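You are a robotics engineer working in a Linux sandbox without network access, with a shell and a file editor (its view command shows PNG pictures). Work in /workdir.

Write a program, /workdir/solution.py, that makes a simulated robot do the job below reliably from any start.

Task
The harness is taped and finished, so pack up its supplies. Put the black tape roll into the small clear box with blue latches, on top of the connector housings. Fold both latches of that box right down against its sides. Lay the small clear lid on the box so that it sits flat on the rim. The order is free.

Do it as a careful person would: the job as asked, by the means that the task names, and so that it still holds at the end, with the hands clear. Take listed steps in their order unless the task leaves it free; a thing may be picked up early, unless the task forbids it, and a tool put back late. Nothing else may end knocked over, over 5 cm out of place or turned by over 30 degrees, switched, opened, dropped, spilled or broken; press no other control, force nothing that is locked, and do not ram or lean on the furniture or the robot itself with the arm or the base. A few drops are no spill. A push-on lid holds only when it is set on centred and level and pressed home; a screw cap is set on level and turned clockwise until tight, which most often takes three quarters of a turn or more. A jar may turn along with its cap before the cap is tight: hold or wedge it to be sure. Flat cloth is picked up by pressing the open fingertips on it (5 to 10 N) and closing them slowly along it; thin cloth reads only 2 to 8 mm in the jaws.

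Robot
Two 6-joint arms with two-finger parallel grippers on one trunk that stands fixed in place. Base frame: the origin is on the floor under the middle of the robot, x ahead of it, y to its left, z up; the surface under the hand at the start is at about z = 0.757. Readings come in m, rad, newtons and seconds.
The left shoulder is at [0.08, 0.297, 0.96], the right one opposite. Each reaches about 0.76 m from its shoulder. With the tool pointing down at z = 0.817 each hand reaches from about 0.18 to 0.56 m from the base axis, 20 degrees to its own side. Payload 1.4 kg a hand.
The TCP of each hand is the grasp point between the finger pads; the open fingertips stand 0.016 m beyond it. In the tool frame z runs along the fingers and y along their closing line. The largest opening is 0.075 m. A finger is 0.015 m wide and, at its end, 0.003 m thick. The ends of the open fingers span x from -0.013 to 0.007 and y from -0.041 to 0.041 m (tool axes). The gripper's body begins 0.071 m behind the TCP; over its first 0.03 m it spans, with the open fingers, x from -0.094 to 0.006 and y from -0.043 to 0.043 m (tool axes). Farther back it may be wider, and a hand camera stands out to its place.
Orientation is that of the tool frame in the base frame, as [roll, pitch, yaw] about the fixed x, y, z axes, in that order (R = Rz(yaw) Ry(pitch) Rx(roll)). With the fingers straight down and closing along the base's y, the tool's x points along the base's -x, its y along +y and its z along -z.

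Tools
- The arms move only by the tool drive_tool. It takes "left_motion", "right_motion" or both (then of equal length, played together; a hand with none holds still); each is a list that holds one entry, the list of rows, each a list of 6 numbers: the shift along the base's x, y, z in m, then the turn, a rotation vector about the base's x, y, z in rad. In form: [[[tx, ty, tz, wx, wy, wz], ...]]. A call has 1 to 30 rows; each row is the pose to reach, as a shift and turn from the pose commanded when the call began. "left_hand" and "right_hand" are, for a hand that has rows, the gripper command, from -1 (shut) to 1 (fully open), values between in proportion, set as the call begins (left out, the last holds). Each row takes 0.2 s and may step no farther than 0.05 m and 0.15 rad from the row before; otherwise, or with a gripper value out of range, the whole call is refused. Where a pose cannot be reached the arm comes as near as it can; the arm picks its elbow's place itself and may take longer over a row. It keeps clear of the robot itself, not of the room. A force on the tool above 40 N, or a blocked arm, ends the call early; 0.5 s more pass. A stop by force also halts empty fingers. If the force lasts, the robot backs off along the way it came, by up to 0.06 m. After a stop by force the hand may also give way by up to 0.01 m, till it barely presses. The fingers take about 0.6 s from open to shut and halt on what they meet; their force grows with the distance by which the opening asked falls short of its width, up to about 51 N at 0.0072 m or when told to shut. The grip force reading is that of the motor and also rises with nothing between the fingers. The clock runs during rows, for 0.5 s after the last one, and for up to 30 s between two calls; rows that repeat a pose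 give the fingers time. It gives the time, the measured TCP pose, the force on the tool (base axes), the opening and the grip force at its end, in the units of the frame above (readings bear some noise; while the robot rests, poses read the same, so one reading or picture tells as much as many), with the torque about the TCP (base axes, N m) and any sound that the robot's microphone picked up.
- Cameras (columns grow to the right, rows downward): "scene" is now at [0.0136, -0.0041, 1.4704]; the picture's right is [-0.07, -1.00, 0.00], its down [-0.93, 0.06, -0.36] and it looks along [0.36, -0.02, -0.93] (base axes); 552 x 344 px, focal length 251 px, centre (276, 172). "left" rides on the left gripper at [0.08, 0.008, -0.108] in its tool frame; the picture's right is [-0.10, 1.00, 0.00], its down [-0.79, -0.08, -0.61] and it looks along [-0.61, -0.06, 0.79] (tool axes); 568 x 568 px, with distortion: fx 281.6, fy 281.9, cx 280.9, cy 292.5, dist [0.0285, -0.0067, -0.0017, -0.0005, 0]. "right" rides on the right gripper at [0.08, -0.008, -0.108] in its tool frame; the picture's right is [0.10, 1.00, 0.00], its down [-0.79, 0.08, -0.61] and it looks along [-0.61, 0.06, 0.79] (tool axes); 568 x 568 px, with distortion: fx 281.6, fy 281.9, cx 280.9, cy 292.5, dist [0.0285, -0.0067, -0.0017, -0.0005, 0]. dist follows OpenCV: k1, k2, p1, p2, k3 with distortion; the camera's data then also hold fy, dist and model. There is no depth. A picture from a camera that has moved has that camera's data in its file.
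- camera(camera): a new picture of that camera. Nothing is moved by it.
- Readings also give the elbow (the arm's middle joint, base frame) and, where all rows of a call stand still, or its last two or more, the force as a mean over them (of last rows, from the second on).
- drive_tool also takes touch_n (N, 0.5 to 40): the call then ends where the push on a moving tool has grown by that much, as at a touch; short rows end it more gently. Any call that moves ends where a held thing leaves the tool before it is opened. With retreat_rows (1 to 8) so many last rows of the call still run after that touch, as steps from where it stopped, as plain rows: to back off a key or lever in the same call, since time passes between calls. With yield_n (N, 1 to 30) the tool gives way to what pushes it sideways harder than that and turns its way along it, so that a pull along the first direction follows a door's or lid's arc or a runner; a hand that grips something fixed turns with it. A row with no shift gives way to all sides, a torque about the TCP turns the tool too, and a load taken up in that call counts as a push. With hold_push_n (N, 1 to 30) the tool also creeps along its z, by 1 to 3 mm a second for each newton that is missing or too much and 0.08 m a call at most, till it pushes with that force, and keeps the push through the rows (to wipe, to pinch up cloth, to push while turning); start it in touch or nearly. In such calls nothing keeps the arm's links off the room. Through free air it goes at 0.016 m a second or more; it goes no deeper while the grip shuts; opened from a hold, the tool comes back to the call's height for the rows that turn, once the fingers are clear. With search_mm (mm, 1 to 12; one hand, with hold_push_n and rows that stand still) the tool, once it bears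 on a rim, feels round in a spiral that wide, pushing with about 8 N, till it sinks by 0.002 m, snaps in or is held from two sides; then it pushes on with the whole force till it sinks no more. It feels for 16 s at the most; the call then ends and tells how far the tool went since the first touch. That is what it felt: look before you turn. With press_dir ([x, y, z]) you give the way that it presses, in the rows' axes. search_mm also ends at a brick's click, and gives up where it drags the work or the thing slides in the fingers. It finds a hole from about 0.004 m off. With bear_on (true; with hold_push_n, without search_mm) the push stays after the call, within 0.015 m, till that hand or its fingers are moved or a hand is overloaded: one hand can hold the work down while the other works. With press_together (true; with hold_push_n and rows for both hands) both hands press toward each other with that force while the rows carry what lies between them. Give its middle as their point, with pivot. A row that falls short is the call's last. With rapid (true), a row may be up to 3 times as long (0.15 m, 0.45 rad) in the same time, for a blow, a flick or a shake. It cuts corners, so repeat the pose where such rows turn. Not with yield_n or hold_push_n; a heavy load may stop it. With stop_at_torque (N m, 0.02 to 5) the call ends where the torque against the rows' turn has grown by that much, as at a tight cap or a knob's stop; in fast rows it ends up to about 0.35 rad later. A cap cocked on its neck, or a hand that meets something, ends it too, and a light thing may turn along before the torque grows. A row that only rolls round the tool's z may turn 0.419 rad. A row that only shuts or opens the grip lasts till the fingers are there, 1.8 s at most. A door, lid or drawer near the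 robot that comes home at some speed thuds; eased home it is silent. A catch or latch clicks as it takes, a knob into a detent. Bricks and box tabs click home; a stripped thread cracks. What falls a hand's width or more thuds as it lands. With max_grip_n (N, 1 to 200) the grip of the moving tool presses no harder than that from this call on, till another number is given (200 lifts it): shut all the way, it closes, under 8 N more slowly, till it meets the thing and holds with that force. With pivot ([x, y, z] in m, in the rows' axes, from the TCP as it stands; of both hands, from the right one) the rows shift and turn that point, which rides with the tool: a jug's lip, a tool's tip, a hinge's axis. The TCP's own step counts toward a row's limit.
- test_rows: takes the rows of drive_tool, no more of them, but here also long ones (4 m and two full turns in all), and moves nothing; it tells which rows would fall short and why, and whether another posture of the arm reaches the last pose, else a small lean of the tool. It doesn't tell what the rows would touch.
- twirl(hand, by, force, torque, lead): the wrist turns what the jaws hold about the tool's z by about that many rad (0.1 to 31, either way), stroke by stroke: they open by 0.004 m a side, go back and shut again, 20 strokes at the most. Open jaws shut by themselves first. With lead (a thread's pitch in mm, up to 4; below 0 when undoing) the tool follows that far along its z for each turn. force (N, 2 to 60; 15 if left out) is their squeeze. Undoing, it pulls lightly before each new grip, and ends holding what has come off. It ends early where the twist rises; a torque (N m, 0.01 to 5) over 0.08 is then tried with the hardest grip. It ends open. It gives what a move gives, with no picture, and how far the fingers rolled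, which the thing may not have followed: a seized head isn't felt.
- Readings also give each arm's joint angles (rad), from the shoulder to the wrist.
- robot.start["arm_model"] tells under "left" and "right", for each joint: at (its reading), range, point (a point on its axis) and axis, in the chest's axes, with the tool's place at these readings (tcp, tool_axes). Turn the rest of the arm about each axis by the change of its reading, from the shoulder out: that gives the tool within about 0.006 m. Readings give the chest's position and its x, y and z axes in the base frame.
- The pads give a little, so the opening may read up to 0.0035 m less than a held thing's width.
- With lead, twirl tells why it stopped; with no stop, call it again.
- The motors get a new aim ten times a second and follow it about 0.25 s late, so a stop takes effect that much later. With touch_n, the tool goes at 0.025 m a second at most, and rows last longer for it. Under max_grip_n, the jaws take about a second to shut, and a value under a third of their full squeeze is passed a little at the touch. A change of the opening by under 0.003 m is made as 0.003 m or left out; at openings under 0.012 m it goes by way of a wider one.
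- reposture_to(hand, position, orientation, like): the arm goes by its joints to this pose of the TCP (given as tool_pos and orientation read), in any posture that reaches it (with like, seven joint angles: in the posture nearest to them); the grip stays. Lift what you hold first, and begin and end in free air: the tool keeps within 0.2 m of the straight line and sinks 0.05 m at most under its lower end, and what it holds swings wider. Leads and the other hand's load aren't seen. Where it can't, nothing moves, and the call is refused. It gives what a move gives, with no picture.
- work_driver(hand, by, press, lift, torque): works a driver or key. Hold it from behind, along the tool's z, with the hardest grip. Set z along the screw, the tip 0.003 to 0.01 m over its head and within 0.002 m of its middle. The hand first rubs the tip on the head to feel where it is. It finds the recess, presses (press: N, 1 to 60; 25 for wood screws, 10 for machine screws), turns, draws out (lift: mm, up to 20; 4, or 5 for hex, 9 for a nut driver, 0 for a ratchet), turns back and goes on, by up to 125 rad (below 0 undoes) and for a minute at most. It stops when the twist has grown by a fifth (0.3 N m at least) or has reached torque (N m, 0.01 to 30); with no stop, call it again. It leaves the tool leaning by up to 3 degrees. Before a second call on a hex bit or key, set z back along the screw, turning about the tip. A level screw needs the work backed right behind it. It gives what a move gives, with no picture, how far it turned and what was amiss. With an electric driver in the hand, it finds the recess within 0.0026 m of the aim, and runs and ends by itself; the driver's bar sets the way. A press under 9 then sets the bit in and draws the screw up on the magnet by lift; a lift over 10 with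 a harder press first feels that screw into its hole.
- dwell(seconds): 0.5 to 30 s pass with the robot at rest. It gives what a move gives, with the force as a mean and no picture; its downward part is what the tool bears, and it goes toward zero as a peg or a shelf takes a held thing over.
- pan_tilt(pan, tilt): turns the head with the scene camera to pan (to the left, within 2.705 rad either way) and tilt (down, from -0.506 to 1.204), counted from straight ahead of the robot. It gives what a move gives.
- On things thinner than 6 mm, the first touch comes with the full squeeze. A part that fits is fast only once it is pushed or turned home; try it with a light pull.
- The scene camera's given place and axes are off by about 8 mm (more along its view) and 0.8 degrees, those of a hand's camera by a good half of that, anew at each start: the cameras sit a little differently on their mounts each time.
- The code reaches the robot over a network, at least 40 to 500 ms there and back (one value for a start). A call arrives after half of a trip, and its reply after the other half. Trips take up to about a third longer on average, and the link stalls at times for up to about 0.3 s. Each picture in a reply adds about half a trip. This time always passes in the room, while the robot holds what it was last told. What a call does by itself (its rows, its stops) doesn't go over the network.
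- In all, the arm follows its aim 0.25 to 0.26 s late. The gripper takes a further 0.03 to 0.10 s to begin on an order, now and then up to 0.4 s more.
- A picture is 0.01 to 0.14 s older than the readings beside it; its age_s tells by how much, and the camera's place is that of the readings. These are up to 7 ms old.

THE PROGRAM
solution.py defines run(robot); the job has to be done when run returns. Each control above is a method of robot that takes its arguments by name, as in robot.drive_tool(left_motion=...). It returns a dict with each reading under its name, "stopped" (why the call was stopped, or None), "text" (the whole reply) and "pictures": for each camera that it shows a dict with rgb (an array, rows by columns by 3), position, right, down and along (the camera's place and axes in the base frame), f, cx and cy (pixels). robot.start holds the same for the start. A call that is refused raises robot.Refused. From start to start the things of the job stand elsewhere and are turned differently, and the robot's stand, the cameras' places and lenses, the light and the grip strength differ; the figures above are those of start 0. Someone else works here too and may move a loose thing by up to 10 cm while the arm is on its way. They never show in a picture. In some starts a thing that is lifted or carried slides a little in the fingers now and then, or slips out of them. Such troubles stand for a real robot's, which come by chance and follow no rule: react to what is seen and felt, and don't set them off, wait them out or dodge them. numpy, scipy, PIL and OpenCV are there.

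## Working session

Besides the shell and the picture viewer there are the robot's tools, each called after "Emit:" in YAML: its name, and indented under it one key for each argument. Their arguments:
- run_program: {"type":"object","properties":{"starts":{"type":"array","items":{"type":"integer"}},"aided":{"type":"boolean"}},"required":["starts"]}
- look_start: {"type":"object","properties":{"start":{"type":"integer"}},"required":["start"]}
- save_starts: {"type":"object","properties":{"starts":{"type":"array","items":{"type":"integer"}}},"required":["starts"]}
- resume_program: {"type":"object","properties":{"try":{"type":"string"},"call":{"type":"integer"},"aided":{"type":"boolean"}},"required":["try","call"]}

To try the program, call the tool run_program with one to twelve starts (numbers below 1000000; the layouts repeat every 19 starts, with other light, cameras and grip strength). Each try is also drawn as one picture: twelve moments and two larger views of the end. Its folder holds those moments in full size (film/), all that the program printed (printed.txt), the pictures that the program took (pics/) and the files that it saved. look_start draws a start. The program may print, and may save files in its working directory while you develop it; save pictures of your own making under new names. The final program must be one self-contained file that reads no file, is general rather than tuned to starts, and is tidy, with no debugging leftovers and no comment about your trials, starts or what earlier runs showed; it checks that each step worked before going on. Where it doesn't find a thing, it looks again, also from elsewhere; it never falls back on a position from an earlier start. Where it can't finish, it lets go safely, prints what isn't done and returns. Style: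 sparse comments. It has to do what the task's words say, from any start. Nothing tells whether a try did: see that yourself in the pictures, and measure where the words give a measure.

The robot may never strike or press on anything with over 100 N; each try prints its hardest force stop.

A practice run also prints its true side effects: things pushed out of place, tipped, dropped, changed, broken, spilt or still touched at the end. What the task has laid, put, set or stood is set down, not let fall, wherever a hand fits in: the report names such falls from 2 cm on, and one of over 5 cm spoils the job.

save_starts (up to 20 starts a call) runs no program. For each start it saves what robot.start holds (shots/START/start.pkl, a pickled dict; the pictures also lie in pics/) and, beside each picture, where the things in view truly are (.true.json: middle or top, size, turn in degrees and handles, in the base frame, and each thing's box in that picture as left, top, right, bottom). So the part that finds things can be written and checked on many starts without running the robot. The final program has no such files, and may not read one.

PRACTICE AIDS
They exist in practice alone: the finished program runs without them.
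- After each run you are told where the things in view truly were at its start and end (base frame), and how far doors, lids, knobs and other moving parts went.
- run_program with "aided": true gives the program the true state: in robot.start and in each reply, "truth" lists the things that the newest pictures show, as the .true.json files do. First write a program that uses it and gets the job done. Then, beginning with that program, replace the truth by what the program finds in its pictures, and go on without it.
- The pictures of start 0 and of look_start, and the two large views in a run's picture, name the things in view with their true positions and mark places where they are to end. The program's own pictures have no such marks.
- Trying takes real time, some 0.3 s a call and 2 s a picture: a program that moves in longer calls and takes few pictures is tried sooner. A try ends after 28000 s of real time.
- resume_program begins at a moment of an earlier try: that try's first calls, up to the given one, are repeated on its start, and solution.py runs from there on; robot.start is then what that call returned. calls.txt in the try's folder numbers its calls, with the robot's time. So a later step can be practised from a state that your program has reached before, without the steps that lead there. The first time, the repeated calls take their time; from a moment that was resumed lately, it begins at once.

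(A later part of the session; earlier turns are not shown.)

```bash
cd /workdir && cat src/g_things.py src/f_box.py
```

```text
# ---------------------------------------------------------------- finding the tape, the lid and what is in the way

TAPE_RADIUS, TAPE_HEIGHT, CORE_RADIUS = 0.03, 0.0185, 0.018
LID_HALF, LID_HEIGHT, LID_RIB = np.array([0.0605, 0.078]), 0.02, 0.005
TESTER_HEIGHT = 0.085


def climb(score, start, steps):
    """The arguments near start at which a score is highest."""
    simplex = np.r_[[np.zeros(len(steps))], np.eye(len(steps))]
    best = optimize.minimize(lambda x: -score(start + x * steps), simplex[0], method="Nelder-Mead",
                             options=dict(initial_simplex=simplex, xatol=0.03, fatol=1e-4, maxfev=80 * len(steps)))
    return start + best.x * steps


def contrast(views, measure, place, probes):
    """Mean excess of a layer at some points over others, row by row. probes(view) gives the two sets of points."""
    total = weight = 0
    for view in views:
        more, less = probes(view)
        excess = view.sample(measure, more) - view.sample(measure, less)
        near = np.linalg.norm(place - view.t) ** -2
        total, weight = total + near * np.nansum(excess, 1), weight + near * np.isfinite(excess).sum(1)
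    return total / (weight + 0.1 * np.mean(weight) + 1e-9)


def tan(view):
    c = relative(view)
    return np.clip((c[..., 0] - c[..., 2]) + 0.3 * (c[..., 1] - 0.4), -0.1, 0.5)


def darkness(view):
    return np.clip(0.9 - relative(view).max(2), 0, 0.4)


class Tape:
    """The roll, lying flat: the middle of its top face, and its size."""

    def __init__(self, top, scale=1.0):
        self.top, self.scale = top, scale

    def obstacle(self):
        def distance(points):
            return np.maximum(np.linalg.norm((points - self.top)[..., :2], axis=-1) - TAPE_RADIUS * self.scale,
                              points[..., 2] - self.top[2])

        return distance

    def balls(self):
        middles = [self.top - 0.009 * Z + 0.021 * self.scale * level(k * np.pi / 5) for k in range(10)]
        return np.c_[middles, np.full(10, 0.014)]

    def agreement(self, views):
        """How clearly the card core stands out from the tape round it."""
        ring = np.array([level(angle) for angle in np.linspace(0, 2 * np.pi, 48, endpoint=False)])
        core = self.scale * CORE_RADIUS
        more = self.top + np.array([-0.0006, 0.0006])[:, None, None] * ring + core * ring
        less = self.top + np.array([-0.0035, 0.0035])[:, None, None] * ring + core * ring
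        return contrast(views, tan, self.top, lambda view: (more, less)).mean()

    def refined(self, views, steps=(0.002, 0.002, 0.002, 0.03)):
        x = climb(lambda x: Tape(x[:3], x[3]).agreement(views), np.r_[self.top, self.scale], np.array(steps))
        return Tape(x[:3], x[3])


def spot_tape(views, middle, reach):
    """Rough place of the roll with its top at the height of middle, or None."""
    points = grid(middle, reach, 0.002)
    card, dark = blend(views, tan, points)[0], blend(views, darkness, points)[0]

    def roll(x, y):
        r = np.hypot(x, y)[35:-35, 35:-35]
        wound = (r > 0.023) & (r < 0.029)
        yield card, versus(np.abs(r - CORE_RADIUS) < 0.0025, wound)
        yield dark, 0.5 * wound / wound.sum()

    score, offset, _ = best_match(roll, 0.002, [0])
    return Tape(middle + offset) if score > 0.08 else None


def find_tape(views, table, box, expected):
    """The roll where it is expected, in the box or on the table; or None."""
    if expected and (tape := expected.refined(views, (0.002, 0.002, 0.001, 0))).agreement(views) > 0.05:
        return tape
    places = (box.centre + (HOUSINGS + TAPE_HEIGHT) * Z, 0.07), (np.r_[0.53, -0.1, table + TAPE_HEIGHT], 0.4)
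    found = [tape.refined(views) for place in places if (tape := spot_tape(views, *place))]
    return max((tape for tape in found if tape.agreement(views) > 0.06), default=None,
               key=lambda tape: tape.agreement(views))


def tint(view):
    """The faint yellow of clear plastic over the table; NaN where something else is behind it."""
    c = np.log(relative(view) + 0.05)
    red, green, blue = np.moveaxis(cv2.blur(c, (5, 5)), 2, 0)
    plain = (np.abs(red - green) < 0.06) & (np.abs((red + green) / 2 - blue - 0.05) < 0.13) & (green > -0.6)
    return np.where(plain, np.clip(c[..., :2].mean(2) - c[..., 2], -0.1, 0.2), np.nan)


class Lid:
    """The lid: the middle of its underside and its axes, the first across its long sides."""

    def __init__(self, centre, axes, on_box=False):
        self.centre, self.axes, self.on_box = centre, axes, on_box

    def out(self, k):
        return self.axes @ level(k * np.pi / 2)

    def obstacle(self):
        return block(self.centre + LID_HEIGHT / 2 * self.axes[:, 2], self.axes, np.r_[LID_HALF, LID_HEIGHT / 2])

    def balls(self):
        places = np.array(list(itertools.product(np.linspace(-1, 1, 5), np.linspace(-1, 1, 6), [1])))
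        middles = self.centre + places * np.r_[LID_HALF - 0.008, LID_HEIGHT / 2] @ self.axes.T
        return np.c_[middles, np.full(len(places), 0.014)]

    def agreement(self, views):
        """How clearly the tint ends at the outline of each side. On the box, only the far sides stand out."""
        outs, up = np.array([self.out(k) for k in range(4)]), self.axes[:, 2]
        middles = self.centre + np.tile(LID_HALF, 2)[:, None] * outs
        along = np.roll(middles, 1, 0)[:, None] - self.centre
        edges = np.repeat(middles[:, None] + np.linspace(-0.7, 0.7, 60)[:, None] * along, 3, axis=1)
        depth = np.tile([0.0005, 0.0015, 0.003], 60)[:, None] * outs[:, None]

        def probes(view):
            far = ((view.t - middles) * outs).sum(1) < 0
            outline = edges + np.where(far, LID_HEIGHT, np.nan if self.on_box else 0)[:, None, None] * up
            return outline - depth, outline + depth

        return contrast(views, tint, self.centre, probes)

    def fits(self, views):
        return self.agreement(views).reshape(2, 2).max(0).min() > 0.006

    def moved(self, x):
        return Lid(self.centre + x[:3], rot(x[3:]) @ self.axes, self.on_box)

    def refined(self, views, steps=(0.003, 0.003, 0, 0, 0, 0.03)):
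        return self.moved(climb(lambda x: self.moved(x).agreement(views).mean(), np.zeros(6), np.array(steps)))


def spot_lid(views, middle, reach, others):
    """Rough place of the lid with its underside at the height of middle, or None."""
    points = grid(middle + 0.01 * Z, reach, 0.003)
    yellow, count = blend(views, tint, points)
    seen = (count > 0) & (np.min([distance(points) for distance in others], axis=0) > 0.003)
    around = [cv2.GaussianBlur(image.astype(float), (0, 0), 3) for image in (yellow * seen, seen)]
    detail = np.clip(yellow - around[0] / np.maximum(around[1], 1e-3), -0.015, 0.015) * seen

    def corners(x, y):
        def side(across, along, half):
            beyond, beside = across - half[0], np.abs(along) < 0.8 * half[1]
            return versus(beside & (np.abs(beyond + 0.004) < 0.004), beside & (np.abs(beyond - 0.009) < 0.005))

        for a, b in itertools.product((1, -1), repeat=2):
            yield detail, side(a * x, y, LID_HALF) + side(b * y, x, LID_HALF[::-1])

    score, offset, yaw = best_match(corners, 0.003, np.arange(0, np.pi, 0.05))
    return Lid(middle + offset, rot(yaw * Z)) if score > 0.01 else None


def spot_lid_on_box(views, box):
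    offsets, best = np.arange(-0.036, 0.037, 0.002), (-np.inf, None)
    for turn in np.arange(-0.36, 0.37, 0.04):
        axes = rot((box.yaw + turn) * Z)
        scores = np.array([Lid(box.rim() + axes @ [d, d, 0], axes, True).agreement(views) for d in offsets])
        scores = scores[:, :2] + scores[:, 2:] - 0.15 * np.abs(offsets)[:, None]
        if scores.max(0).sum() > best[0]:
            best = scores.max(0).sum(), Lid(box.rim() + axes[:, :2] @ offsets[scores.argmax(0)], axes, True)
    return best[1]


def find_lid(views, table, box, others, expected):
    """The lid on the table or on the box, or None."""
    searches = [lambda: spot_lid(views, np.r_[0.45, -0.05, table], 0.4, others + [box.obstacle()]),
                lambda: spot_lid_on_box(views, box)]
    for search in searches[::-1 if expected and expected.on_box else 1]:
        if (lid := search()) and (lid := lid.refined(views)).fits(views):
            return lid
    return None


def slate(view):
    """Pixels of the dark blue-grey of the tester's case."""
    red, green, blue = np.moveaxis(cv2.GaussianBlur(relative(view), (0, 0), 1.5), 2, 0)
    return (blue < 0.6) & (blue > 1.14 * red) & (green < 1.08 * blue) & (green > 0.75 * blue)


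def find_tester(views, table, known):
    """The tester as an obstacle: the hull of the sides that face the robot, where nothing known stands."""
    step, reach, middle = 0.004, 0.44, np.r_[WORK_AREA[:2] + [0.25, -0.1], table]
    points = grid(middle + 0.005 * Z, reach, step)
    free = np.min([distance(points) for distance in known], axis=0) > 0.003
    sides = ndimage.binary_opening((blend(views, slate, points)[0] > 0.55) & free, np.ones((4, 4)))
    labels = ndimage.label(ndimage.binary_dilation(sides, iterations=6))[0] * sides
    taken = np.zeros(sides.shape, np.uint8)
    if sides.any():
        fill_hull(taken, np.argwhere(labels == np.bincount(labels[sides]).argmax())[:, ::-1])
    field = ndimage.distance_transform_edt((taken == 0) | ~free) * step if sides.any() else np.ones(sides.shape)

    def distance(points):
        cells = np.nan_to_num((points[..., :2] - middle[:2] + reach) / step)
        beside = ndimage.map_coordinates(field, np.moveaxis(cells, -1, 0), order=1, cval=1.0)
        above = points[..., 2] - table - TESTER_HEIGHT
        return np.where(above > 0, np.hypot(beside, above), np.where(beside > 0, beside, above))

    return distance


# ---------------------------------------------------------------- finding the box

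BOX_HALF = np.array([0.0575, 0.075])  # across the latches and along them, at the rim
BOX_HEIGHT, BOX_WALL, BOX_DRAFT, HOUSINGS = 0.055, 0.0025, 0.085, 0.014
HINGE_OUT, HINGE_UP, LATCH_HALF = 0.064, 0.049, 0.0418
LATCH_SECTION = np.array([[3, -1.5], [-1.5, -1.5], [-8, 24], [-7.5, 25.5], [1.6, 24.5]]) / 1000  # upright: out, up
BLUE = (0.045, 0.14)


def table_colour(view):
    if "white" not in view.cache:
        free = view.free()
        uv = np.round(view.project(grid(WORK_AREA, 0.3, 0.008))).reshape(-1, 2).astype(int)
        u, v = uv[((uv >= 0) & (uv < free.shape[::-1])).all(1)].T
        colours = view.rgb[v, u][free[v, u]].astype(float)
        colours = colours[(colours[:, 1] < 1.25 * colours[:, [0, 2]].min(1)) & (colours[:, 2] < 1.7 * colours[:, 0])]
        colours = colours if len(colours) > 20 else np.full((1, 3), 140.0)
        view.cache["white"] = np.median(colours[colours.sum(1) >= np.percentile(colours.sum(1), 40)], axis=0)
    return view.cache["white"]


def relative(view):
    return view.rgb / table_colour(view)


def blueness(view):
    c = cv2.GaussianBlur(relative(view), (0, 0), 0.7)
    return np.clip((c[..., 2] - c[..., :2].max(-1)) / np.maximum(c[..., 2] + 0.1, 0.7), 0, 0.4)


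def level_crossings(image, value):
    """Sub-pixel points at which an image passes a value, and the directions in which it falls there."""
    slope = np.nan_to_num(np.dstack(np.gradient(cv2.blur(image, (3, 3)))[::-1]))
    found = []
    for a, b, step in ((image[:-1], image[1:], [0, 1]), (image[:, :-1], image[:, 1:], [1, 0])):
        rows, cols = np.nonzero((a - value) * (b - value) < 0)
        share = (value - a[rows, cols]) / (b[rows, cols] - a[rows, cols])
        found.append(np.c_[np.c_[cols, rows] + share[:, None] * step, -unit(slope[rows, cols] + 1e-9)])
    return np.hsplit(np.concatenate(found)[::2], 2)


def outside_hull(view, corners, xy, outward):
    """Distance in pixels from edge points to that part of a convex body's outline which faces as they do."""
    local = (corners - view.t) @ view.R
    flat = local[:, :2] / np.maximum(local[:, 2:], 0.02)
    hull = flat[cv2.convexHull(flat.astype(np.float32), returnPoints=False).ravel()]
    edges = np.roll(hull, -1, 0) - hull
    normals = unit(np.c_[edges[:, 1], -edges[:, 0]])
    beyond = (xy @ normals.T - (hull * normals).sum(1)) * view.f[0]
    return (beyond - 30 * (outward @ normals.T < 0)).max(1)


def best_match(pattern, step, turns):
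    """Score, offset from the middle and turn at which every image of pattern(x, y) fits its kernel best."""
    flat = grid(np.zeros(3), 0.11, step)
    best = (-np.inf,)
    for turn in turns:
        local = flat @ rot(turn * Z)
        scores = np.min([cv2.filter2D(image.astype(np.float32), -1, kernel.astype(np.float32),
                                      borderType=cv2.BORDER_CONSTANT)
                         for image, kernel in pattern(local[..., 0], local[..., 1])], axis=0)
        cell = np.unravel_index(scores.argmax(), scores.shape)
        best = max(best, (scores[cell], *((np.array(cell) - len(scores) // 2) * step), turn))
    return best[0], np.array([best[1], best[2], 0]), best[3]


def versus(inside, outside):
    return inside / inside.sum() - outside / outside.sum()


class Box:
    """The box: the middle of its foot, its turn and size, and how far each latch is folded from upright."""

    def __init__(self, centre, yaw, scale=1.0, folded=(0.0, 0.0)):
        self.centre, self.yaw, self.scale, self.folded = centre, yaw, scale, np.array(folded, float)

    def out(self, side):
        return level(self.yaw + side * np.pi)

    def rim(self):
        return self.centre + self.scale * BOX_HEIGHT * Z

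    def hinge(self, side):
        return self.centre + self.scale * (HINGE_OUT * self.out(side) + HINGE_UP * Z)

    def latch(self, side):
        out = self.out(side)
        along = np.cross(Z, out)
        section = LATCH_SECTION @ [out, Z] @ rot(self.folded[side] * along).T
        return self.hinge(side) + self.scale * np.r_[section + LATCH_HALF * along, section - LATCH_HALF * along]

    def wall(self, k):
        """Middle, axes and half sizes of a wall: 0 and 2 bear the latches, 1 and 3 are the short ones."""
        out = level(self.yaw + k * np.pi / 2)
        along = np.cross(Z, out)
        axes = rot(BOX_DRAFT * along) @ np.c_[out, along, Z]
        top = self.centre + self.scale * ((BOX_HALF[k % 2] - BOX_WALL / 2) * out + BOX_HEIGHT * Z)
        half = self.scale * np.array([BOX_WALL / 2, BOX_HALF[1 - k % 2], BOX_HEIGHT / 2])
        return top - half[2] * axes[:, 2], axes, half

    def latch_block(self, side):
        out = self.out(side)
        along = np.cross(Z, out)
        axes = rot(self.folded[side] * along) @ np.c_[out, along, Z]
        return block(self.hinge(side) + axes @ [-0.003, 0, 0.012], axes, [0.005, LATCH_HALF, 0.0135])

    def obstacle(self):
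        return block(self.centre, rot(self.yaw * Z), self.scale * np.r_[BOX_HALF + [0.008, 0], BOX_HEIGHT])

    def blocks(self):
        """The four walls, the two latches and the housings."""
        housings = block(self.centre, rot(self.yaw * Z), np.r_[BOX_HALF - 0.005, HOUSINGS])
        return [block(*self.wall(k)) for k in range(4)] + [self.latch_block(0), self.latch_block(1), housings]

    def covered(self, view, side, margin=0):
        """Blueness of the pixels inside a latch's outline."""
        blue = view.layer(blueness)
        mask = np.zeros(blue.shape, np.uint8)
        fill_hull(mask, view.project(self.latch(side)))
        values = blue[cv2.dilate(mask, np.ones((2 * margin + 1,) * 2)) > 0]
        return values[np.isfinite(values)]

    def edge_level(self, view, side):
        """Blueness at a latch's edge, which is lower where it is seen through clear plastic."""
        return np.clip(0.45 * np.percentile(np.r_[0, self.covered(view, side, 10)], 85), *BLUE)

    def agreement(self, views, bare=False):
        """For each latch, its blue pixels and the share of blue inside its outline less that round it.

        Unless the box is known to be bare, a latch behind its wall may be hidden by the lid.
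        """
        counts = np.zeros((4, 2))
        for view, side in itertools.product(views, (0, 1)):
            edge = self.edge_level(view, side)
            inside, near, far = (self.covered(view, side, margin) > edge for margin in (0, 3, 8))
            behind_wall = self.folded[side] > 1.8 and (view.t - self.hinge(side)) @ self.out(side) < -0.015
            expected = inside.sum() if behind_wall and not bare else len(inside)
            counts[:, side] += inside.sum(), expected, far.sum() - near.sum(), len(far) - len(near)
        return counts[0], (counts[0] + 100) / (counts[1] + 100) - counts[2] / (counts[3] + 200)

    def fits(self, views, bare=False):
        blue, share = self.agreement(views, bare)
        return blue.sum() > 300 and share.min() > 0.38 and share.mean() > 0.55

    def with_fold(self, side, fold):
        return Box(self.centre, self.yaw, self.scale, np.where(np.arange(2) == side, fold, self.folded))

    def refined(self, views, spread, gates=(30, 12, 5, 3)):
        """The box fitted to the blue outlines. spread: how far x, y, z, turn, size and the two folds may be off."""
        def box(x):
            return Box(x[:3], x[3], x[4], x[5:])

        def misses(x, outlines):
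            latches = [box(x).latch(side) for side in (0, 1)]
            return [outside_hull(view, latches[side], *np.hsplit(points, 2)) for view, side, points in outlines]

        x = prior = np.r_[self.centre, self.yaw, self.scale, self.folded]
        spread, outlines = np.array(spread), []
        for view, side in itertools.product(views, (0, 1)):
            uv, outward = level_crossings(view.layer(blueness), self.edge_level(view, side))
            if len(uv):
                outlines.append((view, side, np.c_[view.normalised(uv), outward]))
        for gate in gates:
            near = [(view, side, points[np.abs(miss) < gate])
                    for (view, side, points), miss in zip(outlines, misses(x, outlines))]
            near = [outline for outline in near if len(outline[2]) > 8]

            def residuals(x):
                miss = np.concatenate([np.zeros(0)] + misses(x, near)) / (gate / 5)
                return np.r_[0.3 * miss / (1 + miss ** 2) ** 0.25, (x - prior) / spread]

            x = optimize.least_squares(residuals, x, x_scale=spread, max_nfev=10).x
        return box(x)


def spot_box(views, table, folded=(0.0, 0.0)):
    """Rough place of the box, or None."""
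    middle = np.r_[WORK_AREA[:2], table]
    places = [Box(np.zeros(3), 0, 1, folded).latch(side).mean(0) for side in (0, 1)]
    blues = [blend(views, blueness, grid(middle + place[2] * Z, 0.36, 0.003))[0] for place in places]

    def latches(x, y):
        for place, blue in zip(places, blues):
            bar = (np.abs(x - place[0]) < 0.005) & (np.abs(y) < 0.04)
            yield blue, versus(bar, (np.abs(x - place[0]) < 0.045) & (np.abs(y) < 0.065) & ~bar)

    score, offset, yaw = best_match(latches, 0.003, np.arange(0, np.pi * (1 + (np.ptp(folded) > 0.3)), 0.06))
    return Box(middle + offset, yaw, 1, folded) if score > 0.06 else None


def find_box(views, table, expected):
    """The box where it is expected or, failing that, wherever it stands and however its latches are; or None."""
    def guesses():
        if expected:
            yield expected, 0.03
            yield spot_box(views, expected.centre[2], expected.folded), 0.03
        for folded in (0, 0), (0, 1.3), (0, np.pi), (1.3, np.pi), (np.pi, np.pi):
            yield spot_box(views, table, folded), 0.3

    found = []
    for box, doubt in (guess for guess in guesses() if guess[0]):
        for gates in (30, 12), (30, 12, 5, 3):
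            box = box.refined(views, [0.007, 0.007, doubt / 100, 0.07, doubt / 40, doubt, doubt], gates)
        if box.fits(views):
            found.append(box)
            if box.agreement(views)[1].min() > 0.7:
                break
    box = max(found, default=None, key=lambda box: np.dot(*box.agreement(views)))
    if box and expected and np.cos(box.yaw - expected.yaw) < 0:
        return Box(box.centre, box.yaw + np.pi, box.scale, box.folded[::-1])
    return box
```

```bash
cd /workdir && cat runs/042_start8/log.txt | cut -c1-230 | head -120; cat dev/x_common.py; cat dev/x14.py; cat dev/build.sh
```

```text
obs0 27 err 0 0 -0.4 folds -0 -6 true 0 0 agree [0.92 0.89] box 567 39 159
  tape [-2.  1.  9.] 0.26 lid [-1.  1. -9.] -0.3 [ 9. 18.  8.  6.] | true tape -34 271 z 9 yaw -37 tilt 0  lid 113 234 z 10 yaw -32 tilt 0
SNAPSHOT obs0 after 64 calls
chk err 2 1 -1.2 folds 0 -7 true 0 0 agree [0.91 0.8 ] box 567 39 159
took r w 2.4; held r w 2.4; chk err 0 3 0.6 folds 1 -7 true 0 0 agree [0.85 0.82] box 569 42 158
pinched l w 8.8; tilted l w 8.4; chk err -1 5 0.1 folds 68 -7 true 70 0 agree [0.81 0.7 ] box 567 42 159
chk err 2 1 1.0 folds 68 -9 true 70 0 agree [0.96 0.85] box 567 42 158
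2 a 60 o 14; 2 a 61 o 15; 5 a 62 o 16; 7 a 64 o 17; 10 a 92 o 23; 10 a 112 o 22; 10 a 122 o 19; 10 a 125 o 18; 12 a 140 o 18; chk err 2 -1 0.5 folds 150 -10 true 146 0 agree [0.98 0.87] box 567 42 158
chk err -2 2 -2.7 folds 147 -9 true 146 0 agree [0.76 0.73] box 567 41 158
bite     r tip -3 -6 folds [173.   0.] w 16.0 F [ 0. -0.  5.] | box [0.566, 0.044] 155.0 tilt 6
   TEXT 117 right hand out of reach, approached as far as the arm can: row 1 (row 1: the arm can't take that pose from this posture; short by 0.0 m and 0.105 rad)
Setback: the right arm did not get through: out of reach.
obs1 8 err -1 1 -0.1 folds 178 -1 true 180 0 agree [0.93 0.85] box 548 28 151
  tape [-2.  1.  9.] 0.30 lid [-2.  2. -9.] -0.5 [12. 27. 18.  8.] | true tape -83 244 z 9 yaw -29 tilt 0  lid 68 228 z 10 yaw -24 tilt 0
SNAPSHOT obs1 after 146 calls
chk err -2 3 0.4 folds 177 -2 true 180 0 agree [0.76 0.66] box 548 28 151
bite     r tip -8 7 folds [180.   0.] w 12.8 F [3. 1. 4.] | box [0.555, 0.039] 151.0 tilt 12
   TEXT 157 right hand out of reach, approached as far as the arm can: row 1 (row 1: the arm can't take that pose from this posture; short by 0.0 m and 0.052 rad)
flat     r tip -1 -16 folds [180.   0.] w 12.8 F [-2. -0.  0.] | box [0.55, 0.043] 151.0 tilt 1
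chk err -9 -8 1.4 folds 178 -3 true 180 0 agree [0.58 0.67] box 550 43 150
chk err 1 0 0.7 folds 178 -2 true 180 0 agree [0.96 0.97] box 550 43 150
took l w 2.4; held l w 2.4; chk err 2 4 1.1 folds 177 -1 true 180 0 agree [0.76 0.42] box 548 42 151
pinched r w 8.0; tilted r w 8.4; chk err 4 4 0.0 folds 177 70 true 180 47 agree [0.94 0.58] box 549 41 152
   STOPPED drive_tool stopped in row 6 (right hand): the held thing left the tool; the commanded pose is now the measured one
   TEXT 192 stopped in row 6 (right hand): the held thing left the tool; the commanded pose is now the measured one
chk err 1 1 -0.0 folds 177 70 true 180 52 agree [0.79 0.63] box 550 40 151
2 a 56 o 14; 2 a 60 o 15; 5 a 62 o 17; 7 a 65 o 17; 10 a 66 o 17; 12 a 68 o 17; 15 a 95 o 17; 15 a 100 o 16; 17 a 104 o 16; 20 a 180 o 16; chk err 3 4 -2.0 folds 177 146 true 180 138 agree [0.75 0.77] box 552 39 152
chk err -30 14 0.0 folds 177 146 true 180 138 agree [-0.2   0.03] box 585 28 150
Setback: the box is not as it was expected.
obs2 8 err -1 1 0.0 folds 178 143 true 180 138 agree [0.92 1.  ] box 585 28 150
  tape [-2.  1.  9.] 0.28 lid [-1.  1. -9.] 0.2 [16. 23. 11.  7.] | true tape -55 261 z 9 yaw -28 tilt 0  lid 96 248 z 10 yaw -23 tilt 0
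SNAPSHOT obs2 after 248 calls
chk err -1 -6 -1.3 folds 177 142 true 180 138 agree [0.92 0.71] box 585 28 150
bite     r tip 4 -11 folds [180. 162.] w 16.0 F [-3. -1.  1.] | box [0.598, 0.026] 149.0 tilt 1
flat     r tip -3 -10 folds [180. 180.] w 11.2 F [-8. -3.  2.] | box [0.592, 0.03] 148.0 tilt 0
chk err -4 -1 0.1 folds 177 181 true 180 180 agree [0.8 0.7] box 592 30 148
obs3 8 err -1 -0 0.2 folds 178 181 true 180 180 agree [0.93 1.  ] box 592 30 148
  tape [-2.  1.  9.] 0.29 lid [-2.  1. -9.] -0.1 [16. 25. 19. 17.] | true tape -59 265 z 9 yaw -26 tilt 0  lid 92 257 z 10 yaw -21 tilt 0
SNAPSHOT obs3 after 293 calls
tape (array([-2.,  1.,  9.]), 0.103) (array([-4.,  0.,  9.]), 0.184) tape -59 265 z 9 yaw -26 tilt 0
grasped  r tipz 7.1 tape -59 264 z 9 yaw -26 tilt 0 w 55.2 F [-1. -1.  1.] | box [0.592, 0.03] 148.0 tilt 0
Setback: the box is out of reach.
obs4 8 err -2 0 0.1 folds 178 179 true 180 180 agree [0.94 0.98] box 592 30 148
  tape [-3.  2.  9.] 0.30 lid [-3.  1. -9.] -0.1 [14. 28. 12. 10.] | true tape -58 266 z 9 yaw -26 tilt 0  lid 92 257 z 10 yaw -21 tilt 0
SNAPSHOT obs4 after 333 calls
tape (array([-3.,  2.,  9.]), 0.059) (array([-2., -1.,  9.]), 0.211) tape -58 266 z 9 yaw -26 tilt 0
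grasped  r tipz 7.4 tape -56 266 z 9 yaw -26 tilt 0 w 56.0 F [-1. -0.  1.] | box [0.592, 0.03] 148.0 tilt 0
chk err -1 -0 0.1 folds 181 180 true 180 180 agree [0.95 0.95] box 592 30 148
lowered  r tipz 31.7 tape -10 -5 z 36 yaw 79 tilt 5 w 56.0 F [-6. -6.  4.] | box [0.592, 0.03] 148.0 tilt 0
obs5 8 err -1 0 0.2 folds 179 179 true 180 180 agree [0.95 0.97] box 592 30 148
  tape [-3.  1.  7.] 0.21 lid [-3.  2. -9.] -0.3 [16. 22. 13. 11.] | true tape -9 -6 z 28 yaw 78 tilt 11  lid 92 257 z 10 yaw -21 tilt 0
SNAPSHOT obs5 after 374 calls
lid (array([-1.,  2., -9.]), 0.7, array([12.,  3., 11.,  1.])) (array([-3.,  2., -9.]), -0.3, array([12., -0., 10., -1.]))
Setback: the lid has moved.
obs6 8 err -1 -0 0.2 folds 178 179 true 180 180 agree [0.92 0.96] box 592 30 148
  tape [-3.  1.  8.] 0.19 lid [-1.  2. -9.] 0.2 [19. 27. 11.  8.] | true tape -9 -6 z 28 yaw 78 tilt 11  lid 92 257 z 10 yaw -21 tilt 0
SNAPSHOT obs6 after 403 calls
lid (array([ 1.,  6., -9.]), -0.6, array([ 4., 16., 10.,  1.])) (array([-1.,  2., -9.]), 0.2, array([ 6., -1.,  6.,  1.]))
grasped  r tipz 15.9  lid 91 256 z 10 yaw -21 tilt 0 w 4.8 F [-0. -2.  1.] | box [0.592, 0.03] 148.0 tilt 0
tape (array([-3.,  4.,  8.]), 0.009) (array([-3.,  1.,  8.]), -0.005) tape -9 -6 z 28 yaw 78 tilt 11
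Setback: the box has moved.
obs7 5 err -2 -0 -0.7 folds 178 182 true 180 180 agree [0.92 1.  ] box 592 30 148
  tape [-4.  0.  8.] 0.02 lid [-209. -167.  -90.] -20.8 [-0.  0.  1. -0.] | true tape -9 -6 z 28 yaw 78 tilt 11  lid 5 3 z 91 yaw 0 tilt 2
SNAPSHOT obs7 after 427 calls
tape (array([-3.,  2.,  8.]), 0.01) (array([-4.,  0.,  8.]), 0.007) tape -9 -6 z 28 yaw 78 tilt 11
Setback: the box has moved.
obs8 5 err -2 -0 -0.2 folds 179 182 true 180 180 agree [0.93 1.  ] box 592 30 148
  tape [-3.  1.  8.] 0.03 lid [-212. -167.  -86.] -19.8 [-0.  1.  0. -0.] | true tape -9 -6 z 28 yaw 78 tilt 11  lid 3 2 z 87 yaw -1 tilt 1
SNAPSHOT obs8 after 439 calls
tape (array([-4.,  2.,  8.]), 0.008) (array([-3.,  1.,  8.]), 0.003) tape -9 -6 z 28 yaw 78 tilt 11
Setback: the box has moved.
obs9 5 err -2 0 -0.6 folds 177 183 true 180 180 agree [0.92 1.  ] box 592 30 148
  tape [-3.  1.  8.] 0.02 lid [-213. -167.  -86.] -20.8 [ 1. -0. -0. -1.] | true tape -9 -6 z 28 yaw 78 tilt 11  lid 2 1 z 87 yaw 0 tilt 2
SNAPSHOT obs9 after 453 calls
tape (array([-4.,  3.,  8.]), 0.004) (array([-3.,  1.,  8.]), 0.002) tape -9 -6 z 28 yaw 78 tilt 11
Setback: the box has moved.
obs10 5 err -2 0 -0.2 folds 177 183 true 180 180 agree [0.89 1.  ] box 592 30 148
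  tape [-3.  1.  8.] 0.03 lid [-212. -167.  -86.] -20.8 [-1.  0.  0.  1.] | true tape -9 -6 z 28 yaw 78 tilt 11  lid 3 2 z 87 yaw 0 tilt 2
SNAPSHOT obs10 after 467 calls
tape (array([-1.,  3.,  8.]), 0.009) (array([-3.,  1.,  8.]), 0.002) tape -9 -6 z 28 yaw 78 tilt 11
Setback: the box has moved.
obs11 5 err -2 0 -0.2 folds 178 183 true 180 180 agree [0.91 1.  ] box 592 30 148
  tape [-3.  1.  8.] 0.02 lid [-212. -167.  -85.] -20.8 [ 0. -0.  0.  1.] | true tape -9 -6 z 28 yaw 78 tilt 11  lid 3 2 z 86 yaw 0 tilt 2
SNAPSHOT obs11 after 481 calls
tape (array([-2.,  5.,  8.]), 0.008) (array([-3.,  1.,  8.]), -0.003) tape -9 -6 z 28 yaw 78 tilt 11
Setback: the box has moved.
obs12 5 err -2 1 -0.2 folds 178 183 true 180 180 agree [0.92 1.  ] box 592 30 148
  tape [-3.  2.  8.] 0.02 lid [-212. -167.  -85.] -20.8 [ 0.  1.  0. -0.] | true tape -9 -6 z 28 yaw 78 tilt 11  lid 3 2 z 86 yaw 0 tilt 2
SNAPSHOT obs12 after 495 calls
tape (array([-2.,  4.,  8.]), 0.008) (array([-3.,  2.,  8.]), -0.001) tape -9 -6 z 28 yaw 78 tilt 11
Setback: the box has moved.
obs13 5 err -2 1 -0.0 folds 178 183 true 180 180 agree [0.92 1.  ] box 592 30 148
  tape [-3.  2.  8.] 0.02 lid [-212. -167.  -85.] -20.8 [ 1.  0. -0. -1.] | true tape -9 -6 z 28 yaw 78 tilt 11  lid 3 2 z 86 yaw 0 tilt 2
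SNAPSHOT obs13 after 510 calls
tape (array([-2.,  4.,  8.]), 0.01) (array([-3.,  2.,  8.]), -0.0) tape -9 -6 z 28 yaw 78 tilt 11
Setback: the box has moved.
obs14 5 err -2 -0 -0.4 folds 177 184 true 180 180 agree [0.92 1.  ] box 592 30 148
  tape [-3.  1.  8.] 0.01 lid [-212. -167.  -84.] -20.8 [ 0. -0. -1.  0.] | true tape -9 -6 z 28 yaw 78 tilt 11  lid 3 2 z 85 yaw 0 tilt 2
SNAPSHOT obs14 after 524 calls
tape (array([-2.,  5.,  8.]), 0.007) (array([-3.,  1.,  8.]), -0.0) tape -9 -6 z 28 yaw 78 tilt 11
Setback: the box has moved.
obs15 5 err -1 1 -0.1 folds 177 183 true 180 180 agree [0.91 1.  ] box 592 30 148
  tape [-3.  2.  8.] 0.02 lid [-212. -167.  -84.] -20.8 [-0.  1.  0. -0.] | true tape -9 -6 z 28 yaw 78 tilt 11  lid 3 2 z 85 yaw 0 tilt 2
SNAPSHOT obs15 after 537 calls
tape (array([-2.,  5.,  8.]), 0.011) (array([-3.,  2.,  8.]), -0.0) tape -9 -6 z 28 yaw 78 tilt 11
Setback: the box has moved.


# ---- dev helpers
import pickle, time, os
np.set_printoptions(precision=4, suppress=True, linewidth=170)
TRUTH = {}
_call = Rig.call
def _logged(self, control, **a):
    r = _call(self, control, **a)
    for t in r.get('truth', []) or []:
        TRUTH[t['name']] = t
    self.last = r
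    self.ncalls = getattr(self, 'ncalls', 0) + 1
    if r.get('stopped'): print('   STOPPED', control, r['stopped'])
    for l in r.get('text', '').split('\n'):
        if l.strip() and not l.startswith(('left_', 'right_', 'time', 'chest', 'head pan', 'left joints allow', 'right joints allow')) and control != 'camera': print('   TEXT', self.ncalls, l[:260])
    return r
Rig.call = _logged
def seed_truth(robot):
    for t in robot.start.get('truth', []) or []: TRUTH[t['name']] = t
def tr(*ns):
    return ' | '.join(k[:11] + ' ' + ' '.join(str(t[f]) for f in (('now',) if 'now' in t else ('centre', 'yaw', 'tilt', 'foot_top_z')) if f in t) for n in ns for k, t in TRUTH.items() if n in k)
def save_state(rig, name, **extra):
    pickle.dump(dict(arms=[(a.chain.error, a.aim, a.slack) for a in rig.arms], model=MODEL[0], truth=TRUTH, **extra), open(name, 'wb'))
MODEL = [None]
def load_state(robot, name):
    D = pickle.load(open(name, 'rb'))
    for k, v in D['model'].items(): robot.start.setdefault(k, v)
    rig = Rig(robot)
    for a, (e, aim, s) in zip(rig.arms, D['arms']): a.chain.error, a.aim, a.slack = np.r_[e, np.zeros(len(ERROR_MEAN) - len(e))], aim, s
    TRUTH.update(D['truth']); MODEL[0] = D['model']
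    return rig, D
def _nm(c): return None if c is None else ('left' if c.points[0][1] > 0 else 'right')
def dump_views(views):
    return [dict(v.__dict__, chain=_nm(v.chain), cache={}, postures=[(_nm(c), q, w) for c, q, w in v.postures]) for v in views]
def undump_views(L, chains):
    out = []
    for d in L:
        v = View.__new__(View); v.load = (); v.__dict__.update(d); v.chain = chains.get(d['chain']); v.cache = {}
        if 'postures' in d: v.postures = [(chains[c], q, w) for c, q, w in d['postures']]
        else: v.postures = [(c, v.q if c is v.chain else c.solve(np.array([0.2, 0.5 * sg, 1.0]), tool(0.5 * sg)), 0.075) for c, sg in zip(chains.values(), (1, -1))]
        out.append(v)
    return out
def resume(robot):
    """Job at the end of the saved survey of this start."""
    S = robot.__dict__.get('S', -1)
    if S < 0:
        T = {t['name']: t for t in robot.start['truth']}
        c = np.array(T['small parts box']['centre'])
        S = min(range(19), key=lambda s: np.linalg.norm(np.array(CENTRES[s]) - c[:2]))
    rig, D = load_state(robot, f'/workdir/cal/{S}.pkl')
    for a in rig.arms:
        if a.astray(): a.aim = a.read
    job = Job(robot); job.rig, job.arms, job.table = rig, rig.arms, D['table']
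    job.views = undump_views(D['views'], {a.name: a.chain for a in rig.arms})[:-1]
    job.survey = lambda: setattr(job, 'surveyed', job.views) or job.views
    global LOG
    L, LOG = LOG, lambda *a: None
    job.observe(); LOG = L
    b = TRUTH['small parts box']; OFF[:] = job.box.centre - np.r_[b['centre'][:2], b['foot_top_z'][0]]
    TABLE0[0] = b['foot_top_z'][0]
    print('start', S)
    return job
OFF = np.zeros(3)
QUIET = [False]
def true_folds(box):
    L = [TRUTH[n + ' latch of the small parts box'] for n in ('left', 'right')]
    if (np.array(L[0]['pivot']) - L[1]['pivot']) @ box.out(0) < 0: L = L[::-1]
    return np.array([180 - l['now'] for l in L])
def box_err(box):
    b = TRUTH['small parts box']
    return 'err %.0f %.0f %.1f' % (*(box.centre - OFF - b['centre'])[:2] * 1e3, np.degrees(wrap(box.yaw - np.radians(b['yaw']), np.pi)))
def rel(name):
    b, t = TRUTH['small parts box'], TRUTH[name]
    d = (np.array(t['centre']) - b['centre']) @ rot(np.radians(b['yaw']) * Z) * 1e3
    return '%s %.0f %.0f z %.0f yaw %.0f tilt %s' % (name[-4:], d[0], d[1], 1e3 * (t['centre'][2] - TABLE0[0]), wrap(t['yaw'] - b['yaw'], 180), t['tilt'])
TABLE0 = [0]
SEEN = []
def keep(label, view, job):
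    import copy
    SEEN.append((label, dump_views([view])[0], copy.deepcopy({k: v for k, v in TRUTH.items() if 'housing' not in k}), {k: copy.deepcopy(getattr(job, k).__dict__) for k in ('box', 'tape', 'lid') if getattr(job, k)}))
def LOG(label, job, a=None, b=None):
    if isinstance(a, View): keep(label, a, job)
    t = TRUTH['small parts box']
    if label == 'observe':
        n = job.nobs = getattr(job, 'nobs', -1) + 1
        if not TABLE0[0] and b:
            OFF[:] = b.centre - np.r_[t['centre'][:2], t['foot_top_z'][0]]; TABLE0[0] = t['foot_top_z'][0]
        for v in a: keep('obs', v, job)
        if b: print('obs%d %d %s folds %.0f %.0f true %.0f %.0f agree %s box %.0f %.0f %.0f' % (n, len(a), box_err(b), *np.degrees(b.folded), *true_folds(b), b.agreement(a)[1].round(2), *np.array(t['centre'][:2]) * 1e3, t['yaw']))
        else: snapshot(job, 'obs%d' % n)
        return
    if label == 'observed':
        c = np.array(TRUTH['insulating tape']['centre']) + OFF; T = TRUTH['small box lid']; d = np.array(T['centre']) + OFF
        print('  tape', job.tape and '%s %.2f' % (((job.tape.top - c) * 1e3).round(), job.tape.agreement(a)), 'lid', job.lid and '%s %.1f %s' % (((job.lid.centre - d) * 1e3).round(), np.degrees(wrap(heading(job.lid.axes[:, 0]) - np.radians(T['yaw']), np.pi)), (job.lid.agreement(a) * 1e3).round()), '| true', rel('insulating tape'), rel('small box lid'))
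        snapshot(job, 'obs%d' % job.nobs)
        return
    if label == 'check':
        print('chk %s folds %.0f %.0f true %.0f %.0f agree %s box %.0f %.0f %.0f' % (box_err(b), *np.degrees(b.folded), *true_folds(b), b.agreement([a], True)[1].round(2), *np.array(t['centre'][:2]) * 1e3, t['yaw']))
        return
    if label == 'tape':
        c = np.array(TRUTH['insulating tape']['centre']) + OFF
        print('tape', *[x and (((x.top - c) * 1e3).round(), round(float(x.agreement([a])), 3)) for x in (b, job.tape)], rel('insulating tape'))
        return
    if label == 'lid':
        T = TRUTH['small box lid']; c = np.array(T['centre']) + OFF
        print('lid', *[x and (((x.centre - c) * 1e3).round(), round(float(np.degrees(wrap(heading(x.axes[:, 0]) - np.radians(T['yaw']), np.pi / 2))), 1), (x.agreement([a]) * 1e3).round()) for x in (b, job.lid)])
        return
    if QUIET[0] and label.split()[0] in ('press', 'pinched', 'took', 'held', 'tilted'):
        print(label[6:] + ';' if label[1] == 'r' else '%s %s w %.1f;' % (label, a.name[0], a.width * 1e3), end=' '); return
    keep(label, a.look(True), job); t = TRUTH['small parts box']
    s = ''
    if b is not None:
        p, R = a.pose; d = (p + R @ TIP - job.box.hinge(b)) * 1e3
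        s = 'tip %.0f %.0f folds %s' % (d @ job.box.out(b), d[2], true_folds(job.box).round())
    elif label in ('grasped', 'lowered', 'over', 'hooked', 'drawn', 'home', 'released'):
        s = 'tipz %.1f ' % (1e3 * (a.tip[2] - job.table)) + rel('small box lid' if job.packed else 'insulating tape')
    print('%-8s %s %s w %.1f F %s | box %s %s tilt %s' % (label, a.name[0], s, a.width * 1e3, a.force.round(), t['centre'][:2], t['yaw'], t['tilt']))
def snapshot(job, name):
    d = {k: (type(v).__name__, v.__dict__) if isinstance(v, (Box, Tape, Lid)) else v for k, v in job.__dict__.items() if k in ('box', 'home', 'tape', 'lid', 'table', 'packed', 'flat')}
    save_state(job.rig, name + '.pkl', job=d, off=OFF, table0=TABLE0[0], S=getattr(job, 'S', None), tester=job.tester and [c.cell_contents for c in job.tester.__closure__])
    if SEEN: pickle.dump(SEEN, open(name + '_seen.pkl', 'wb')); SEEN.clear()
    print('SNAPSHOT', name, 'after', job.rig.ncalls, 'calls')
def restore(robot, path):
    rig, D = load_state(robot, path)
    job = Job(robot); job.rig, job.arms = rig, rig.arms
    for k, v in D['job'].items():
        if isinstance(v, tuple):
            o = globals()[v[0]].__new__(globals()[v[0]]); o.__dict__.update(v[1]); v = o
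        setattr(job, k, v)
    job.tester = find_tester([], job.table, [slab(0)])
    for c, v in zip(job.tester.__closure__, D['tester']): c.cell_contents = v
    job.surveyed = [None]; job.nobs = 10
    OFF[:] = D['off']; TABLE0[0] = D['table0']
    return job
CENTRES = [[0.461, 0.145], [0.495, 0.202], [0.495, 0.106], [0.545, 0.105], [0.507, 0.088], [0.528, 0.022], [0.508, -0.075], [0.582, -0.033], [0.567, 0.039], [0.505, 0.004], [0.448, 0.125], [0.446, 0.063], [0.529, 0.042], [0.5, 0.105], [0.578, 0.053], [0.519, 0.046], [0.492, 0.118], [0.477, 0.028], [0.514, -0.105]]


class Finished(Exception): pass
def run(robot):
    import io, contextlib, traceback
    global lid_putting_ways
    seed_truth(robot); MODEL[0] = {k: robot.start[k] for k in ('arm_model', 'chest position')}; QUIET[0] = True
    job = Job(robot); observe = job.observe; notes = []; putting = lid_putting_ways
    rng = np.random.default_rng(int(1e4 * abs(TRUTH['small parts box']['centre'][1])))
    def hooked():
        global lid_putting_ways
        b, t = TRUTH['small parts box'], TRUTH['small box lid']
        if not (job.lid and job.lid.on_box and not job.carried): return observe()
        for i in range(2):
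            job.lost = False; job.lid = Lid(job.box.rim(), rot(job.box.yaw * Z), True)
            try: observe()
            except Setback as e: print('(', e, ')')
        b, t = TRUTH['small parts box'], TRUTH['small box lid']
        notes.append((job.rig.ncalls, rel('small box lid')))
        if len(notes) > 1: raise Finished
        job.lid = Lid(np.array(t['centre']) - [0, 0, 0.01] - np.r_[b['centre'][:2], b['foot_top_z'][0]] + job.box.centre, rot(np.radians(t['yaw']) * Z), True)
        d, a = rng.uniform(0.006, 0.02) * level(rng.uniform(0, 6.3)), rng.normal(0, 0.06)
        lid_putting_ways = lambda arm, lid, grasp, width, box, others: putting(arm, lid, grasp, width, Box(box.centre + d, box.yaw + a, box.scale, box.folded), others)
        job.lay_lid(); job.let_go(); hooked()
    job.observe = hooked
    with open('log.txt', 'w') as log, contextlib.redirect_stdout(log):
        try: job.work()
        except Finished: pass
        except Exception: print('Setback CRASH', traceback.format_exc())
    print([l[l.index('Setback') + 9:].strip()[:70] for l in open('log.txt') if 'Setback' in l], notes)
#!/bin/bash
# dev/build.sh xN : experiment build
cd /workdir; cat src/[a-z]_*.py dev/x_common.py dev/$1.py > solution.py; python3 -c "import ast;ast.parse(open('solution.py').read())"
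```

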